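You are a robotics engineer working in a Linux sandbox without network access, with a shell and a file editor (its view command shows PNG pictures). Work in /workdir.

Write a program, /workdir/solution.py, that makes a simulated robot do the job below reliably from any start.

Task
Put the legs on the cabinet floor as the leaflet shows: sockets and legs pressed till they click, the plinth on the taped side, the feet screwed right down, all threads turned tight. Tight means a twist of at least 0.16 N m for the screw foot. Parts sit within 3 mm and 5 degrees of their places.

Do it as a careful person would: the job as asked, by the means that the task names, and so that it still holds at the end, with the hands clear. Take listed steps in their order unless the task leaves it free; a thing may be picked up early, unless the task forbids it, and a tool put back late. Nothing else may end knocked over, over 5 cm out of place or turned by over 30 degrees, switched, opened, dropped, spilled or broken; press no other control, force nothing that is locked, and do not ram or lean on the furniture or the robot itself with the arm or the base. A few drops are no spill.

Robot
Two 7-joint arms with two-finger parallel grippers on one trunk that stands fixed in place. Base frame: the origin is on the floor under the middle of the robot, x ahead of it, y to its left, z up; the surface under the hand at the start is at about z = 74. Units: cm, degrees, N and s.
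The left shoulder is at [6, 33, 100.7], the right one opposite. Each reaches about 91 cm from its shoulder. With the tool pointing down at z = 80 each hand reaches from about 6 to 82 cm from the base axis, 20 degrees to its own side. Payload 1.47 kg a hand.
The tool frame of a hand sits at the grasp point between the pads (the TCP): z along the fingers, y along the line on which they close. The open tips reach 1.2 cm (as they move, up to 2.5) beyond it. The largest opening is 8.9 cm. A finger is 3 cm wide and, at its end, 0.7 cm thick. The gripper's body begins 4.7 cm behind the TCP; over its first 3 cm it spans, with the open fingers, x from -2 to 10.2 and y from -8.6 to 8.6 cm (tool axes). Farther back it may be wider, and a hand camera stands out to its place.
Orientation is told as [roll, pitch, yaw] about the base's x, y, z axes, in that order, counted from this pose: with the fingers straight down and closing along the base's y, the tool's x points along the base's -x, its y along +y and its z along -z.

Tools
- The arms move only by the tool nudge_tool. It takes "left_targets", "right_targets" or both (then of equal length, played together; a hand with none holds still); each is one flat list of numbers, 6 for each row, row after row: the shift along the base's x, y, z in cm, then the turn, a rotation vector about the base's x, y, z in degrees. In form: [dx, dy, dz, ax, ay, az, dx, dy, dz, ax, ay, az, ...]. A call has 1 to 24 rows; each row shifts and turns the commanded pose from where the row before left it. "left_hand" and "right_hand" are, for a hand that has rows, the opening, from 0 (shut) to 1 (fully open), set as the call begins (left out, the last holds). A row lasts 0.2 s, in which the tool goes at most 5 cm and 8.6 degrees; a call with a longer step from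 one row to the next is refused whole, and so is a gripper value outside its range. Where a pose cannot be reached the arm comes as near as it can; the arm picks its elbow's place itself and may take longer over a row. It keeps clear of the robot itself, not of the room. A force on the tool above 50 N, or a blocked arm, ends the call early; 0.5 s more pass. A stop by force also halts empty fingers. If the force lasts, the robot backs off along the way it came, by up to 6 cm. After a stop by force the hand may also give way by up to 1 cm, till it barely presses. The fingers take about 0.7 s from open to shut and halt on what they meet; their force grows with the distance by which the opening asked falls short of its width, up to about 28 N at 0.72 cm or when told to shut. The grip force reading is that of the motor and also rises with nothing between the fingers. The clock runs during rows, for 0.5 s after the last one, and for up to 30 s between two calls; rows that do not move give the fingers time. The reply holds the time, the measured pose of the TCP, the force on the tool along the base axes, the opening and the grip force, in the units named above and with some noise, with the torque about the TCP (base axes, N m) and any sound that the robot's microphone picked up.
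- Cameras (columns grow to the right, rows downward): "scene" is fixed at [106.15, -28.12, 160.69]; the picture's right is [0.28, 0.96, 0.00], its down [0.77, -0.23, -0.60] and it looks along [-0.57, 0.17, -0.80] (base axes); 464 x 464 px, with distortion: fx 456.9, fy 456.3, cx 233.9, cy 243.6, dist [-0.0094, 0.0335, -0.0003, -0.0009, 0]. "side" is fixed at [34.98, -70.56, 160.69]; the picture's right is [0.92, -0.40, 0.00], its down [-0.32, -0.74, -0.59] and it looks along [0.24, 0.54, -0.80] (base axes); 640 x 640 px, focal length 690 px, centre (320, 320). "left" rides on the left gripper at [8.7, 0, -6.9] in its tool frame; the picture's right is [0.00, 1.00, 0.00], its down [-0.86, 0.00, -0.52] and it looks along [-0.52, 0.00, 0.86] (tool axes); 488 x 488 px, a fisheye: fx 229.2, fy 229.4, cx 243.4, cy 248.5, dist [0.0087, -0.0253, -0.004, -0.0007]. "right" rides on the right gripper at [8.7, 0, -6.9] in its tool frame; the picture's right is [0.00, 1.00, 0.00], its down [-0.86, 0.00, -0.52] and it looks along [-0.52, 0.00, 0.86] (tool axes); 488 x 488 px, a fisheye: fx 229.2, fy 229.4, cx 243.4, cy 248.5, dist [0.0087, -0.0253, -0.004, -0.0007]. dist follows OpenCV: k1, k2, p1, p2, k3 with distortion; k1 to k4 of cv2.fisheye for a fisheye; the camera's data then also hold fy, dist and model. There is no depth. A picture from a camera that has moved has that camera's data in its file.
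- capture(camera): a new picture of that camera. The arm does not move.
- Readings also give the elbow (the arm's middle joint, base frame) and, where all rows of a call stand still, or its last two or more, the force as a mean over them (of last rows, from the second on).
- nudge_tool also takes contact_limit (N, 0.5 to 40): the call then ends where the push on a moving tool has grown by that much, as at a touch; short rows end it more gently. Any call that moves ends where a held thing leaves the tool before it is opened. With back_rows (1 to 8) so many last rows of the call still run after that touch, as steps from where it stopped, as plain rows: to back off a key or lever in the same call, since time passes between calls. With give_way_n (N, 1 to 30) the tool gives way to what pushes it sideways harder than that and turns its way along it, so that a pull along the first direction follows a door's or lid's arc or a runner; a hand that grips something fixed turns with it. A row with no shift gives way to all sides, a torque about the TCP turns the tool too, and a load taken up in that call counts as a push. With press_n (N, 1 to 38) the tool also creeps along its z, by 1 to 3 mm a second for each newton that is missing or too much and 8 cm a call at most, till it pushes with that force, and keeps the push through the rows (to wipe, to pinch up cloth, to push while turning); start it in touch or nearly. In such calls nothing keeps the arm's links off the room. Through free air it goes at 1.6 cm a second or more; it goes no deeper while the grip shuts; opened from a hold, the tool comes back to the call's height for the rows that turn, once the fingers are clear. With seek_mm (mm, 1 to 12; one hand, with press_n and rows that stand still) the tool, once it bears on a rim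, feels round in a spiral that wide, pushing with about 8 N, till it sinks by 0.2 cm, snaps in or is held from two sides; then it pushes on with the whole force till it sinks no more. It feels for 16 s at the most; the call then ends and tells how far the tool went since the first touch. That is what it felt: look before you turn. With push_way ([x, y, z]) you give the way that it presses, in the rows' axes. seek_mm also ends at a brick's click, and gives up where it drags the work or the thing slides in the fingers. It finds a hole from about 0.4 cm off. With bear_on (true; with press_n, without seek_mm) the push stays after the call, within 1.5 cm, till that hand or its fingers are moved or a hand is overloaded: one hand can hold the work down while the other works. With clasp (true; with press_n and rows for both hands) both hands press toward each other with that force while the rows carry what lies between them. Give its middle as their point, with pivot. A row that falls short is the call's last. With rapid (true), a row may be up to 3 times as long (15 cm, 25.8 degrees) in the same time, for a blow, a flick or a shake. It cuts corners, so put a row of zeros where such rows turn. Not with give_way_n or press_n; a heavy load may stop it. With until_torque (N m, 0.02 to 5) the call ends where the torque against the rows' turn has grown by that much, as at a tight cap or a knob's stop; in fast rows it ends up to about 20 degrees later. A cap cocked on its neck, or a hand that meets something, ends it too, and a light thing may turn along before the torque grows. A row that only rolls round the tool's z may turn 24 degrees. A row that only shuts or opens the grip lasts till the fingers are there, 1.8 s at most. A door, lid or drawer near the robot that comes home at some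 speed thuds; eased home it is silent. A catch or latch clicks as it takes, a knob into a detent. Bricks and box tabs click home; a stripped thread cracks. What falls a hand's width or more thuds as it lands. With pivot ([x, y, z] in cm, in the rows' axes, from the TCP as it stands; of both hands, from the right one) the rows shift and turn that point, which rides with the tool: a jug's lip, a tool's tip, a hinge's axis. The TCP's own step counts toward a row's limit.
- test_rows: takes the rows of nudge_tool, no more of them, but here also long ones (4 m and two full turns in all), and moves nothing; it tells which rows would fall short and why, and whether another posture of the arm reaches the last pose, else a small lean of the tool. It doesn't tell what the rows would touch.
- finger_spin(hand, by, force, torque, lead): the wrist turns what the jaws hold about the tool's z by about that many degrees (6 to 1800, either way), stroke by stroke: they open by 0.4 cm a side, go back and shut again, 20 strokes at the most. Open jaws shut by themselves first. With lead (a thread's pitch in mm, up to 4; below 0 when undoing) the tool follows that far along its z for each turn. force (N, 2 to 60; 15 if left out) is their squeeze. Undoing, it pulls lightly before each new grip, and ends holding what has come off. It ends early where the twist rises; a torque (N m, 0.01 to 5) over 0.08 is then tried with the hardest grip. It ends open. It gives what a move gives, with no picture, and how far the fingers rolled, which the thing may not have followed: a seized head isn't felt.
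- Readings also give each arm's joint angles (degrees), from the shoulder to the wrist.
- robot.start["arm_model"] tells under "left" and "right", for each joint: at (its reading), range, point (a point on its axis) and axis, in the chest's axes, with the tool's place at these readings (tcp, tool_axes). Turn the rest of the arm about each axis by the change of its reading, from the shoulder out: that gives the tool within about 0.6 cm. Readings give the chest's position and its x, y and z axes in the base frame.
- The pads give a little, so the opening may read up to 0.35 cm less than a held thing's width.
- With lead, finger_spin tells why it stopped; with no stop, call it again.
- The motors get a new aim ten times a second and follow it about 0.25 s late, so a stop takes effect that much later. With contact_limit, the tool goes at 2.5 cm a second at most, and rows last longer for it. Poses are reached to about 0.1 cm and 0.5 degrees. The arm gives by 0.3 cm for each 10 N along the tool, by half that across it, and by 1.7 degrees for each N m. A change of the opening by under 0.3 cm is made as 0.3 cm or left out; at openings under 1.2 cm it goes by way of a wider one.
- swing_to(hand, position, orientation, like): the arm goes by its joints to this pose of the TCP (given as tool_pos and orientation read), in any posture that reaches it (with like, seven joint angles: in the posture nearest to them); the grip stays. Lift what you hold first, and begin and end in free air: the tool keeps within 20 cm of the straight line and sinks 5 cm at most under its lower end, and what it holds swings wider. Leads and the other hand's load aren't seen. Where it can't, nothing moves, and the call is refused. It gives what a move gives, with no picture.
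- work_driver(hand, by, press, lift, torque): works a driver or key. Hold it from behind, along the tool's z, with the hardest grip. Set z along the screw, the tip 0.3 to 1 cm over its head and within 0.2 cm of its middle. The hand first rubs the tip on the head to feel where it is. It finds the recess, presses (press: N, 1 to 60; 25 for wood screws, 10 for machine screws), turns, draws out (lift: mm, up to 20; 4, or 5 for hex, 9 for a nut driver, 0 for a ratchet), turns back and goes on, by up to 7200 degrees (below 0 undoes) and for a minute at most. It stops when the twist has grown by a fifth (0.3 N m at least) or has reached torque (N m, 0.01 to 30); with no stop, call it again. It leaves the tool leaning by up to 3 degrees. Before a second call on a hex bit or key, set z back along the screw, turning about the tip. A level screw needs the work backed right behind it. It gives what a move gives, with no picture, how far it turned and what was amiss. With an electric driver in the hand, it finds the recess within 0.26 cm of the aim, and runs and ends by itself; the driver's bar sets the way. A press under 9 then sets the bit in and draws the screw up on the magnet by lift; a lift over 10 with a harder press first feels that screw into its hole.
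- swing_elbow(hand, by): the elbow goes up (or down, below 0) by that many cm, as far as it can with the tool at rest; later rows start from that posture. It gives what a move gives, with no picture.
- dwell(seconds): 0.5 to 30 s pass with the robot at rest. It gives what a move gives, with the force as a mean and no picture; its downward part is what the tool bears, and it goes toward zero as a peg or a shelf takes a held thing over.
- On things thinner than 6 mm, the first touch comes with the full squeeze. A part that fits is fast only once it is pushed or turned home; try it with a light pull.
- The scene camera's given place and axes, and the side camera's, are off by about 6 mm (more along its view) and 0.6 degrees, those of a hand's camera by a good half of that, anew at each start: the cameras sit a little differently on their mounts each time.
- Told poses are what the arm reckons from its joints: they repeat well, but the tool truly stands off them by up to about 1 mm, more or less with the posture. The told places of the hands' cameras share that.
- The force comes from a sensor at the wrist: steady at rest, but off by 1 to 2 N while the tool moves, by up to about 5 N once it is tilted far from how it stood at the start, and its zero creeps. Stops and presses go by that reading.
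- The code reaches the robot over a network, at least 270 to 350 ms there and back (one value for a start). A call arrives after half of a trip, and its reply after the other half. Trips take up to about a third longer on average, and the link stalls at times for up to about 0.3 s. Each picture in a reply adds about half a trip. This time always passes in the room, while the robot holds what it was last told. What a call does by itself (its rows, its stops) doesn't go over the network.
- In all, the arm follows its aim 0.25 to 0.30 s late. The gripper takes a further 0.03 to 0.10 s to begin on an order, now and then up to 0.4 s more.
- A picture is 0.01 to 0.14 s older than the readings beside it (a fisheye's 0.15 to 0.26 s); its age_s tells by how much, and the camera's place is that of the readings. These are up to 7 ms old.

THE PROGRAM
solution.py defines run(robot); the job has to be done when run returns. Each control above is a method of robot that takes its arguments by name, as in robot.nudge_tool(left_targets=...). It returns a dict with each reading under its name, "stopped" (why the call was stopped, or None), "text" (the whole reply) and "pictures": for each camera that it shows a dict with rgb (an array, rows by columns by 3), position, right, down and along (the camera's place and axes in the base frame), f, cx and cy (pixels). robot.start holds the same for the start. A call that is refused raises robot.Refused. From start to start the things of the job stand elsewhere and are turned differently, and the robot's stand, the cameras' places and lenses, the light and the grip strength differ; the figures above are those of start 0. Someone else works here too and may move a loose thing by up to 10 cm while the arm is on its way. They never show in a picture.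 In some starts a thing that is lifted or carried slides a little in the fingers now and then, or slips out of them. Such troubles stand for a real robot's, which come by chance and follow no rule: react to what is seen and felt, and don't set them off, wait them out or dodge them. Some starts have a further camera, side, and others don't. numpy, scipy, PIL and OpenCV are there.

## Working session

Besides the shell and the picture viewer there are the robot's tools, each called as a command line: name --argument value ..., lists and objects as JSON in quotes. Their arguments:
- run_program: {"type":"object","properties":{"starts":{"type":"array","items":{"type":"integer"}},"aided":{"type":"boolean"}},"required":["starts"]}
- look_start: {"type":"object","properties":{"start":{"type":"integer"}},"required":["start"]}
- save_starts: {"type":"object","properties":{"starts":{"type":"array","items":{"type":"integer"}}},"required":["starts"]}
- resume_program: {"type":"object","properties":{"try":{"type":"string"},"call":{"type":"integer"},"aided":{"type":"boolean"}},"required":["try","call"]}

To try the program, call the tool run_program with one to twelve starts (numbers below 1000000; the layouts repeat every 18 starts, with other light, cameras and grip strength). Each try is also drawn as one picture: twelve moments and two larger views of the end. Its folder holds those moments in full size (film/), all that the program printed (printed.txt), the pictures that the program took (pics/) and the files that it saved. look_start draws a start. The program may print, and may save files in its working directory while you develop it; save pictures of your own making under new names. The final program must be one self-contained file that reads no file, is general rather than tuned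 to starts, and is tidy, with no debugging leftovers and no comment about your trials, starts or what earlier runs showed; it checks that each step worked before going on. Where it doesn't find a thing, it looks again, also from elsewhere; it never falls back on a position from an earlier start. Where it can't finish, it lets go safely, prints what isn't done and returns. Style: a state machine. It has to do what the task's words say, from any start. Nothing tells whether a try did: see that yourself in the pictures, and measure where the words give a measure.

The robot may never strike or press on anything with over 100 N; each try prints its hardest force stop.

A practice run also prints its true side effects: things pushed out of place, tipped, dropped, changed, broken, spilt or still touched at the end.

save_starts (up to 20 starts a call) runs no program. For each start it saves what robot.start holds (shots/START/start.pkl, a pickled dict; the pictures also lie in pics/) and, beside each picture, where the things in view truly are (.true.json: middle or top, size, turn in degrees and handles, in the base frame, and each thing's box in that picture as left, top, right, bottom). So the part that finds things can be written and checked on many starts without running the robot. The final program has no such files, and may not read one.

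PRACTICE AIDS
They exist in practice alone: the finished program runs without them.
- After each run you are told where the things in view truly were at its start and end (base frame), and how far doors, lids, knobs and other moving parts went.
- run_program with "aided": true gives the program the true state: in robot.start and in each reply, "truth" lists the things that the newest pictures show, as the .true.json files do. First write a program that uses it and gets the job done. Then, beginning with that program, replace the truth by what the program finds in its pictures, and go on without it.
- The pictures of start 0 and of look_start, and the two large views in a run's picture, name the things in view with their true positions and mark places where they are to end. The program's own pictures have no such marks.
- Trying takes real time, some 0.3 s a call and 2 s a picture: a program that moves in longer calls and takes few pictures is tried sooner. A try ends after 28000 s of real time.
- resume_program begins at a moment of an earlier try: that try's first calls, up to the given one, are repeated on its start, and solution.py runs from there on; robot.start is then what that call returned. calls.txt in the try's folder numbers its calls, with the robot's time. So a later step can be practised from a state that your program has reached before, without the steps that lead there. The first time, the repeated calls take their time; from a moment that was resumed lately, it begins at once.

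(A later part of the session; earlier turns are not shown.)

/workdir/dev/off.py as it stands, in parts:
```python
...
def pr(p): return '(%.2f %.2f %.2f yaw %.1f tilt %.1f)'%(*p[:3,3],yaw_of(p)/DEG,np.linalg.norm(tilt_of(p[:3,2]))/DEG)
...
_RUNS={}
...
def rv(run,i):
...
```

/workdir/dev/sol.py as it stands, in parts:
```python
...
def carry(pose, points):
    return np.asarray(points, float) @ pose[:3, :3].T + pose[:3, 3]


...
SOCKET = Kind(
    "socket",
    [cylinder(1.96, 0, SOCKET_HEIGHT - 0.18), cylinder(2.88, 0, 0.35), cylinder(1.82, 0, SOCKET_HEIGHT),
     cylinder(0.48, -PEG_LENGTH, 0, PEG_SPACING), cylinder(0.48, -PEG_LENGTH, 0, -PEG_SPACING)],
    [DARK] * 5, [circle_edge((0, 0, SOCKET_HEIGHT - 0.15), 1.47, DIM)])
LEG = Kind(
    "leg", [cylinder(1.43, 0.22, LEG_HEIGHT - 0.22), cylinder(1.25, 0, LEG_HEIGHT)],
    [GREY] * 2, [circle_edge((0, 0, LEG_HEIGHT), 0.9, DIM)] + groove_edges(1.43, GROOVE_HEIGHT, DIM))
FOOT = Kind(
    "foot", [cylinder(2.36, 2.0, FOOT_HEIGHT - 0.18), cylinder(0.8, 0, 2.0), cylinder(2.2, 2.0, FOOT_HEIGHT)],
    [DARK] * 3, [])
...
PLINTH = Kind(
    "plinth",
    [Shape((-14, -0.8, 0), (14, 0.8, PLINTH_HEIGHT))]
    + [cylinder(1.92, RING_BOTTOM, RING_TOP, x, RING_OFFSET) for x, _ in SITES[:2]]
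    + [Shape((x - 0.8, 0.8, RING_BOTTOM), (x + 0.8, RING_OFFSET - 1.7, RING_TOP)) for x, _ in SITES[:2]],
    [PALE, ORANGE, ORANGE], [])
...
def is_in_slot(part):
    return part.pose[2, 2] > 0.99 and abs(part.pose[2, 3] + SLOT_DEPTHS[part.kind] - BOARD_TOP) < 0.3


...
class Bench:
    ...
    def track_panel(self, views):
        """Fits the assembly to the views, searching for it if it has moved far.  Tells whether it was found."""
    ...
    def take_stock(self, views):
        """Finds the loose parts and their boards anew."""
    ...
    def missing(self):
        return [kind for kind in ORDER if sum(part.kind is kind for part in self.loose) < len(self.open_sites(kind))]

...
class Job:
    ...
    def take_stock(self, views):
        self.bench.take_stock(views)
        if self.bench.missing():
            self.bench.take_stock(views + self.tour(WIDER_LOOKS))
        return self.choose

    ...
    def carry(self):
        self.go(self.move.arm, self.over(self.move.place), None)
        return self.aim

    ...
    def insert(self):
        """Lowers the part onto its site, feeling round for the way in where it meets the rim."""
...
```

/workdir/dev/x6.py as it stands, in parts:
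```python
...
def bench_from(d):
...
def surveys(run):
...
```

```bash
cd /workdir; cat dev/src/40_finding.py
```

```text
# --------------------------------------------------------------------------
# Finding the things
# --------------------------------------------------------------------------

CELL = 0.5
AREA_X, AREA_Y = np.arange(26, 112, CELL), np.arange(-80, 70, CELL)
ON_SURFACE = (1.5, 1.5, 0, 0, 0, 0.2)


def peaks(scores, floor, spacing):
    """The indices of a map's local maxima, best first."""
    found = np.argwhere((scores == ndimage.maximum_filter(scores, round(2 * spacing / CELL) + 1)) & (scores > floor))
    kept = []
    for index in sorted(map(tuple, found), key=lambda index: -scores[index]):
        if all(math.dist(index, other) * CELL > spacing for other in kept):
            kept.append(index)
    return kept


def panel_places(views, floor):
    """For each white square of the panel's size with wood round it, the four poses that the panel may have there."""
    white = mean_over(views, [view.whiteness for view in views], flat_grid(AREA_X, AREA_Y, PANEL_TOP))
    offsets = flat_grid(*[np.arange(-23, 23.1, CELL)] * 2, 0)
    yaws, scores = np.arange(0, 90, 4) * DEG, []
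    for yaw in yaws:
        outside = np.abs(offsets @ turn(Z * yaw)).max(axis=-1) - 13.75
        inner, outer = np.abs(outside + 1.5) < 1.25, np.abs(outside - 1.5) < 1.25
        kernel = inner / inner.sum() - outer / outer.sum() + 0.5 * (outside < 0) / (outside < 0).sum()
        scores.append(cv2.filter2D(white, -1, kernel, borderType=cv2.BORDER_CONSTANT))
    return [[flat_pose(AREA_X[i], AREA_Y[j], PANEL_TOP, yaws[np.argmax(np.array(scores)[:, i, j])] + quarter * 90 * DEG)
             for quarter in range(4)] for i, j in peaks(np.max(scores, axis=0), floor, 6)[:3]]


def find_panel(views):
    """The panel, turned as its blue tape tells."""
    tape = flat_grid(np.linspace(-0.45, 0.45, 15) * TAPE_SIZE[0], np.linspace(-0.4, 0.4, 7) * TAPE_SIZE[1], 0)
    blues, found = [ramp(view.warmth, -0.3, -0.5) for view in views], []
    for poses in panel_places(views, 0.9):
        blue = [mean_over(views, blues, carry(pose, tape + (*TAPE_MIDDLE, 0))).mean() for pose in poses]
        if max(blue) > 0.06:
            panel = Thing(PANEL, poses[np.argmax(blue)])
            found.append((fit([panel], views, [], ON_SURFACE, 1.2), panel))
    return best_of(found, 0.45)


def masks_of(views, shapes):
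    return [view.is_open & view.shows_none_of([shape.grown(0.3) for shape in shapes]) for view in views]


def find_leaflet(views, panel):
    """The leaflet: a pale sheet whose lower edge ends on both sides, with wood before it."""
    white = mean_over(views, [view.whiteness for view in views], flat_grid(AREA_X, AREA_Y, TABLE_TOP),
                      masks_of(views, panel.shapes))
    offsets = flat_grid(*[np.arange(-27, 27.1, CELL)] * 2, 0)
    yaws, scores = np.arange(-60, 61, 3) * DEG, []
    for yaw in yaws:
        behind, aside = np.moveaxis(offsets @ turn(Z * yaw), -1, 0)[:2]
        sheet, before = [(np.abs(behind - middle) < 1.5) & (np.abs(aside) < 20) for middle in (2, -2)]
        ends = (np.abs(behind - 1) < 1) & (np.abs(np.abs(aside) - 24) < 2)
        kernel = sheet / sheet.sum() - 0.5 * before / before.sum() - 0.5 * ends / ends.sum()
        scores.append(cv2.filter2D(white, -1, kernel, borderType=cv2.BORDER_CONSTANT))
    found = []
    for i, j in peaks(np.max(scores, axis=0), 0.9, 8)[:3]:
        yaw = yaws[np.argmax([score[i, j] for score in scores])]
        leaflet = Thing(LEAFLET, flat_pose(AREA_X[i], AREA_Y[j], TABLE_TOP, yaw))
        found.append((fit([leaflet], views, panel.shapes, ON_SURFACE, 2.0), leaflet))
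    return best_of(found, 0.2)


def best_of(found, floor):
    score, thing = max(found, key=lambda entry: entry[0], default=(0, None))
    return thing if score > floor else None


def find_plinth(views, others):
    """The standing plinth, by its two orange rings."""
    oranges = [ramp(view.warmth, 0.65, 0.85) for view in views]
    orange = mean_over(views, oranges, flat_grid(AREA_X, AREA_Y, BOARD_TOP + RING_BOTTOM))
    radius = np.linalg.norm(flat_grid(*[np.arange(-3, 3.1, CELL)] * 2, 0), axis=-1)
    kernel = (np.abs(radius - 1.75) < 0.4) * 1.0
    scores = cv2.filter2D(orange, -1, kernel / kernel.sum())
    rings = [np.array((AREA_X[i], AREA_Y[j])) for i, j in peaks(scores, 0.1, 5)[:4]]
    found = []
    for one, other in itertools.permutations(rings, 2):
        if abs(math.dist(one, other) - math.dist(*SITES[:2])) < 2.5:
            between = flat_pose(*(one + other) / 2, BOARD_TOP, math.atan2(*(other - one)[::-1]))
            plinth = Thing(PLINTH, between @ pose_of(-Y * RING_OFFSET))
            found.append((fit([plinth], views, others, (1.5, 1.5, 0.7, 0, 0, 0.2), 1.5), plinth))
    return best_of(found, 0.45)


@dataclass(eq=False)
class Rest:
    """A way for a part to rest on a level surface at the origin, with the yaws that look different."""
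    kind: Kind
    pose: np.ndarray
    yaws: np.ndarray
    in_slot: bool = False

    @cached_property
    def probes(self):
        """For each yaw, points within the part and points in the air round it."""
        shapes = Thing(self.kind, self.pose).shapes
        inner = skin([shape.grown(-min(0.35, shape.half.min())) for shape in shapes[:2]], 1.1)
        outer = skin([shape.grown(1.1) for shape in shapes[:2]], 1.4)
        outer = outer[(clearance(shapes, outer[:, None]) > 0.9) & (outer[:, 2] > 0.4)]
        turns = np.array([flat_pose(0, 0, 0, yaw) for yaw in self.yaws])
        return carry_all(turns, inner[inner[:, 2] > 0]), carry_all(turns, outer)


def resting(kind, tilt, turns=1, roll=0):
    part = Thing(kind, pose_of(axes=turn(Y * tilt * DEG) @ turn(Z * roll * DEG)))
    lowest = skin(part.shapes, 0.3)[:, 2].min()
    return Rest(kind, shifted(part.pose, -np.r_[part.middle[:2], lowest]), np.arange(turns) * 15 * DEG)


STOP_RESTS = {SOCKET: [resting(SOCKET, 24, 24, 90)], LEG: [resting(LEG, 0), resting(LEG, 90, 12)],
              FOOT: [resting(FOOT, 50, 24)], PLINTH: [resting(PLINTH, 0, 24)]}
RESTS = ([Rest(kind, pose_of(-Z * SLOT_DEPTHS[kind]), np.zeros(1), True) for kind in (SOCKET, LEG, FOOT)]
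         + [resting(SOCKET, 0), resting(SOCKET, 110, 24), resting(SOCKET, 180), resting(FOOT, 0), resting(FOOT, 180)]
         + STOP_RESTS[SOCKET] + STOP_RESTS[LEG] + STOP_RESTS[FOOT])


def nearest_views(views, point, count):
    seeing = [view for view in views if view.sees(point[None])[0]]
    return sorted(seeing, key=lambda view: math.dist(view.eye, point))[:count]


def guesses_at(spot, grey_at, floors, kinds):
    """Parts at rest near a spot, rated by how well they fill the space that is grey in all views."""
    across, heights = np.arange(-7.5, 7.6, CELL), np.arange(TABLE_TOP, TABLE_TOP + 12.5, CELL)
    cells = np.stack([flat_grid(spot[0] + across, spot[1] + across, z) for z in heights], axis=2)
    solid = grey_at(cells) ** 3
    shifts = flat_grid(*[np.arange(-2, 2.1, CELL)] * 2, 0).reshape(-1, 3)

    def filled(points, floor):
        index = ((points[:, None] + shifts[:, None] + (*spot, floor) - cells[0, 0, 0]) / CELL).round().astype(int)
        return solid[tuple(np.moveaxis(index.clip(0, np.array(solid.shape) - 1), -1, 0))].mean(axis=-1)

    guesses = []
    for rest, floor in itertools.product(RESTS, floors):
        if rest.kind in kinds and (floor == BOARD_TOP or not rest.in_slot):
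            scores = filled(rest.probes[0], floor) - filled(rest.probes[1], floor) + 0.1 * rest.in_slot
            yaw, shift = np.unravel_index(np.argmax(scores), scores.shape)
            pose = flat_pose(*(shifts[shift] + (*spot, floor)), rest.yaws[yaw]) @ rest.pose
            guesses.append((scores.max(), Thing(rest.kind, pose), floor))
    return sorted(guesses, key=lambda guess: -guess[0])


def groove_darkness(leg, views, others):
    """How much darker the leg is where its groove should be than beside that."""
    darker = []
    for view in views:
        rim = ring(24) * LEG_RADIUS
        facing = (rim * unit(carry(inverse(leg.pose), view.eye) - Z * GROOVE_HEIGHT)).sum(axis=1) > 0.5 * LEG_RADIUS
        bands = carry(leg.pose, rim[facing] + (GROOVE_HEIGHT + np.arange(-0.8, 0.81, 0.1))[:, None, None] * Z)
        shown = view.sees(bands[8], others)
        if shown.sum() > 2:
            light = view.read("light", view.project(bands[:, shown])).mean(axis=1)
            darker.append(1 - light[5:12].min() / np.median(light))
    return np.mean(darker) if darker else 0.0


def settle_ends(leg, views, others):
    """Turns a lying leg's pose end for end if the groove is at the other end."""
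    other = Thing(LEG, turned(leg.pose, leg.pose[:3, 1] * math.pi, leg.middle))
    if groove_darkness(other, views, others) > groove_darkness(leg, views, others):
        leg.pose = other.pose


def settle_pegs(socket, views, others):
    """Turns the pose of a socket that stands on its pegs to where its ribs and its pegs show."""
    align_by_ribs(socket, views, 44)
    other = Thing(SOCKET, socket.pose @ flat_pose(0, 0, 0, 90 * DEG))
    if peg_darkness(other, views, others) > peg_darkness(socket, views, others):
        socket.pose = other.pose


def peg_darkness(socket, views, others):
    """How dark the views are where the socket's pegs should show under its flange."""
    pegs = carry(socket.pose, skin([shape.grown(-0.15) for shape in SOCKET.shapes[3:]], 0.3))
    flange = [socket.shapes[1].grown(0.1)]
    glows = [view.read("glow", view.project(pegs[view.sees(pegs, others + flange)])) for view in views]
    return -np.concatenate(glows + [[0.3]]).mean()


def fit_resting(part, views, others, reach):
    is_tilted = abs(part.pose[2, 2]) < 0.99
    return fit([part], views, others, (1.5, 1.5, 0, 0, 0, 0.3 * is_tilted), reach)


def align_by_ribs(socket, views, span):
    """Turns a socket about its axis, by span degrees at most, to where its ribs show as bright streaks."""
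    turns = np.array([flat_pose(0, 0, 0, angle * DEG) for angle in range(360)])
    points = carry(socket.pose, carry_all(turns, np.linspace(*RIB_CREST, 6)))
    streaks = np.zeros(360)
    for view in views:
        light = np.log(view.read("light", view.project(points)) + 0.1)
        ridge = light - np.maximum(np.roll(light, 7, axis=0), np.roll(light, -7, axis=0))
        streaks += np.maximum((ridge * ~blocked(socket.shapes[:1], view.eye, points, 0.99)).mean(axis=1), 0)
    streaks = ndimage.gaussian_filter1d(streaks.reshape(4, 90).sum(axis=0), 1.5, mode="wrap")[45 - span:46 + span]
    if streaks.max() > 0.1:
        socket.pose = socket.pose @ flat_pose(0, 0, 0, (np.argmax(streaks) - span) * DEG)


def fit_in_hand(part, tool, view, others, has_touched):
    """Fits a held part to the view.  It may have slid down; a touch may have pushed it up or swivelled it."""
    steady, loose = (0.12, 0.12, 0.1, 0, 0.005, 0), (0.4, 0.12, 0.4, 0, 0.15, 0)
    trials = [(0, steady, 0.3, 0)] + [(drop, steady, 0.3, 0.12) for drop in (0.45, 0.85, 1.25)]
    trials += [(drop, loose, 1.0, 0.1) for drop in (0, -0.7)] * has_touched
    found = []
    for drop, slack, reach, doubt in trials:
        trial = Thing(part.kind, shifted(part.pose, -Z * drop))
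        found.append((fit([trial], [view], others, slack, reach, tool[:3, :3]) - doubt, trial))
    part.pose = best_of(found, -1).pose
    if part.kind is SOCKET:
        align_by_ribs(part, [view], 12)


def find_parts(views, panel, known, kinds):
    """The loose sockets, legs and feet that the views show, apart from the known things."""
    masks = masks_of(views, shapes_of(thing for thing in known if thing.kind not in (PANEL, BOARD)))
    greys = [view.greyness(panel) for view in views]

    def grey_at(points):
        return mean_over(views, greys, points, masks, 0.05)

    layers = [flat_grid(AREA_X, AREA_Y, TABLE_TOP + height) for height in (1.4, 3.2, 5.0)]
    grey = np.max([ndimage.gaussian_filter(grey_at(layer), 1.5) for layer in layers], axis=0)
    wood = mean_over(views, [ramp(view.whiteness, 0, -0.5) for view in views], layers[0], masks)
    off_panel = panel.shapes[0].distance(flat_grid(AREA_X, AREA_Y, PANEL_TOP))
    on_table = (ndimage.uniform_filter(wood, 25) > 0.3) | (off_panel < 1)
    parts = []
    for i, j in peaks(ndimage.gaussian_filter(grey, 1) * on_table, 0.55, 2.0)[:40]:
        if clearance(shapes_of(parts), np.array([layer[i, j] for layer in layers])) < 1:
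            continue
        floors = [PANEL_TOP] * int(off_panel[i, j] < 1) + [TABLE_TOP, BOARD_TOP] * int(off_panel[i, j] > 0.01)
        guesses = guesses_at((AREA_X[i], AREA_Y[j]), grey_at, floors, kinds)
        near, found = nearest_views(views, layers[1][i, j], 6), []
        for kind in kinds:
            for filling, part, floor in [guess for guess in guesses if guess[1].kind is kind][:3]:
                if filling > max(0.35, guesses[0][0] - 0.25):
                    ground = Shape((0, -200, 0), (200, 200, floor))
                    found.append((fit_resting(part, near, shapes_of(known + parts) + [ground], 0.7) + filling, part))
        part = best_of(found, 0.95)
        if part and clearance(shapes_of(parts), part.middle[None]) > 0.8:
            parts.append(part)
    for part in parts:
        others = shapes_of(thing for thing in known + parts if thing is not part)
        if part.kind is LEG and abs(part.pose[2, 2]) < 0.5:
            settle_ends(part, nearest_views(views, part.middle, 6), others)
        elif part.kind is SOCKET and part.pose[2, 2] > 0.99 and not is_in_slot(part):
            settle_pegs(part, nearest_views(views, part.middle, 10), others)
    return parts


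def is_in_slot(part):
    return part.pose[2, 2] > 0.99 and abs(part.pose[2, 3] + SLOT_DEPTHS[part.kind] - BOARD_TOP) < 0.3


def find_board(slots, parts, before):
    """The board's pose that puts most of these parts into slots and, of such, lies nearest to its pose before."""
    pairs = [(np.array((x, y, 0.0)), np.r_[part.pose[:2, 3], BOARD_TOP])
             for kind, x, y in slots for part in parts if part.kind is kind and is_in_slot(part)]
    if not pairs:
        return before
    own, seen = map(np.array, zip(*pairs))

    def laid(chosen):
        spokes, rays = own[chosen] - own[chosen].mean(axis=0), seen[chosen] - seen[chosen].mean(axis=0)
        yaw = math.atan2(np.cross(spokes, rays)[:, 2].sum(), (spokes * rays).sum())
        axes = before.pose[:3, :3] if before and len(spokes) == 1 else turn(Z * yaw)
        return pose_of(seen[chosen].mean(axis=0) - axes @ own[chosen].mean(axis=0), axes)

    found = []
    for chosen in itertools.combinations_with_replacement(range(len(pairs)), 2):
        fitting = np.linalg.norm(carry(laid(sorted(set(chosen))), own) - seen, axis=1) < 0.7
        if fitting[list(chosen)].all():
            pose = laid(fitting)
            shift = gap(pose, before.pose) + 10 * np.linalg.norm(turn_between(pose, before.pose)) if before else 0
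            found.append((fitting.sum() - shift / 100, Thing(BOARD, pose)))
    return best_of(found, 0.5)
```

```bash
cd /workdir/dev; cat > x7.py <<'E'
"""re-run take_stock on a survey of an old run"""
from x6 import *
_MID = {SOCKET: (0, 0, 0.85), LEG: (0, 0, 3.9), FOOT: (0, 0, 1.6), PLINTH: (0, 2.8, 3.4)}
N={'leg socket': SOCKET, 'cabinet leg': LEG, 'screw foot': FOOT, 'plinth board': PLINTH}
for a in sys.argv[1:]:
    run,k=a.split(':'); r=surveys(run)[int(k)]; V=[rv(run,i) for i in r]; B=bench_from(V[0].d); t=time.time()
    ok=B.track_panel(V); B.take_stock(V); T=[x for v in V for x in (v.d['truth'] or [])]
    print(a,ok,'%.0fs'%(time.time()-t),'fitted',[(k.name[0],s) for k,s in B.fitted],'missing',[k.name for k in B.missing()])
    for p in B.loose:
        if not is_in_slot(p) and p.kind is not PLINTH and T:
            c=carry(p.pose,_MID[p.kind]); tt=min((t for t in T if N.get(t['name']) is p.kind),key=lambda t:math.dist(t['centre'],c))
            print('   ',p.kind.name,pr(p.pose),'err',np.round(c-tt['centre'],2),'true',tt['yaw'],tt['tilt'])
        elif not is_in_slot(p): print('   ',p.kind.name,pr(p.pose))
    off._RUNS.clear()
E
python - <<'E'
import sys; sys.path.insert(0,'/workdir/dev')
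from x6 import *
for s in (14,1,9):
    print(s,[ (r.start,r.stop) for r in surveys('011_start%d'%s)])
E
timeout 500 python x7.py 011_start14:0 011_start14:1 011_start14:2 011_start1:0 011_start9:0
```

```text
14 [(20, 34), (35, 49), (53, 67), (73, 87), (89, 103), (104, 118), (119, 133), (134, 148), (149, 163), (164, 178), (182, 196), (196, 210)]
1 [(20, 34), (40, 54), (56, 70), (76, 90), (92, 106), (106, 120), (120, 134)]
9 [(25, 39), (49, 63), (63, 77)]
011_start14:0 True 13s fitted [] missing []
    leg (92.86 18.06 75.43 yaw 165.9 tilt 90.0) err [-0.02  0.01  0.03] true 76.0 90
011_start14:1 True 13s fitted [] missing []
    leg (92.81 18.03 75.43 yaw 165.3 tilt 90.0) err [-0.07  0.02  0.03] true 76.0 90
011_start14:2 True 13s fitted [] missing []
    leg (92.81 18.05 75.43 yaw 165.8 tilt 90.0) err [-0.08  0.01  0.03] true 76.0 90
011_start1:0 True 13s fitted [] missing []
    leg (85.28 18.00 75.43 yaw 94.8 tilt 90.0) err [-0.05 -0.11  0.03] true 5.0 90
011_start9:0 True 10s fitted [('s', 2), ('s', 0), ('s', 3), ('s', 1)] missing []
    leg (85.83 21.23 75.43 yaw -88.0 tilt 90.0) err [-0.04 -0.17  0.03] true 2.0 90
    leg (63.13 -7.86 77.23 yaw -75.7 tilt 90.0) err [-0.01 -0.04  0.03] true -165.0 90
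    foot (79.54 -30.17 74.61 yaw 5.5 tilt 50.0) err [-0.14 -0.05  0.04] true -158.0 50
```

```bash
cd /workdir/dev; timeout 570 python x7.py 011_start14:3 011_start14:5 011_start14:8 011_start14:10 011_start14:11 011_start1:2 011_start1:4 011_start1:6 011_start9:2
```

```text
011_start14:3 True 16s fitted [('s', 3)] missing []
    socket (77.59 29.60 77.50 yaw -18.0 tilt 0.0) err [-0.01  0.   -0.05] true -108.0 0
    leg (92.83 18.06 75.43 yaw 166.0 tilt 90.0) err [-0.05  0.    0.03] true 76.0 90
011_start14:5 True 14s fitted [('s', 3)] missing []
    socket (77.57 5.91 76.90 yaw -26.0 tilt 0.0) err [-0.03  0.01 -0.05] true 154.0 0
    leg (92.82 18.04 75.43 yaw 165.6 tilt 90.0) err [-0.06  0.01  0.03] true 76.0 90
011_start14:8 True 13s fitted [('s', 3)] missing []
    socket (77.74 6.10 76.90 yaw -25.0 tilt 0.0) err [ 0.04  0.   -0.05] true 155.0 0
    socket (65.34 -1.06 77.00 yaw 58.9 tilt 24.0) err [0.04 0.06 0.08] true -118.0 24
    leg (92.77 18.05 75.43 yaw 165.5 tilt 90.0) err [-0.1   0.03  0.03] true 76.0 90
011_start14:10 True 14s fitted [('s', 3), ('s', 1), ('s', 0)] missing []
    socket (77.97 5.76 76.90 yaw -27.0 tilt 0.0) err [-0.03  0.06 -0.05] true 153.0 0
    leg (92.84 18.05 75.43 yaw 165.6 tilt 90.0) err [-0.04  0.02  0.03] true 76.0 90
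011_start14:11 True 13s fitted [('s', 3), ('s', 1), ('s', 0)] missing []
    socket (77.95 5.77 76.90 yaw -26.0 tilt 0.0) err [-0.05  0.07 -0.05] true 153.0 0
    leg (92.85 18.05 75.43 yaw 165.8 tilt 90.0) err [-0.03  0.01  0.03] true 76.0 90
011_start1:2 True 12s fitted [('s', 3)] missing []
    socket (76.79 13.13 76.80 yaw 180.0 tilt 180.0) err [-0.01 -0.07 -0.05] true 99.0 180
    leg (85.29 18.02 75.43 yaw 95.2 tilt 90.0) err [-0.07 -0.09  0.03] true 5.0 90
011_start1:4 True 14s fitted [('s', 3), ('s', 1)] missing []
    socket (76.79 13.14 76.80 yaw 180.0 tilt 180.0) err [-0.01 -0.06 -0.05] true 99.0 180
    socket (55.58 13.76 76.83 yaw -118.0 tilt 110.0) err [ 0.05 -0.04  0.04] true 171.0 110
    leg (85.28 18.00 75.43 yaw 94.9 tilt 90.0) err [-0.05 -0.12  0.03] true 5.0 90
011_start1:6 True 13s fitted [('s', 3), ('s', 1)] missing []
    socket (76.78 13.13 76.80 yaw 180.0 tilt 180.0) err [-0.02 -0.07 -0.05] true 99.0 180
    socket (55.58 13.75 76.83 yaw -117.9 tilt 110.0) err [ 0.06 -0.04  0.04] true 171.0 110
    leg (85.29 17.99 75.43 yaw 95.0 tilt 90.0) err [-0.05 -0.12  0.03] true 5.0 90
011_start9:2 True 10s fitted [('s', 2), ('s', 0), ('s', 3), ('s', 1), ('l', 3), ('l', 0), ('l', 2), ('l', 1)] missing []
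    foot (79.53 -30.17 74.61 yaw 5.3 tilt 50.0) err [-0.15 -0.06  0.04] true -158.0 50
```

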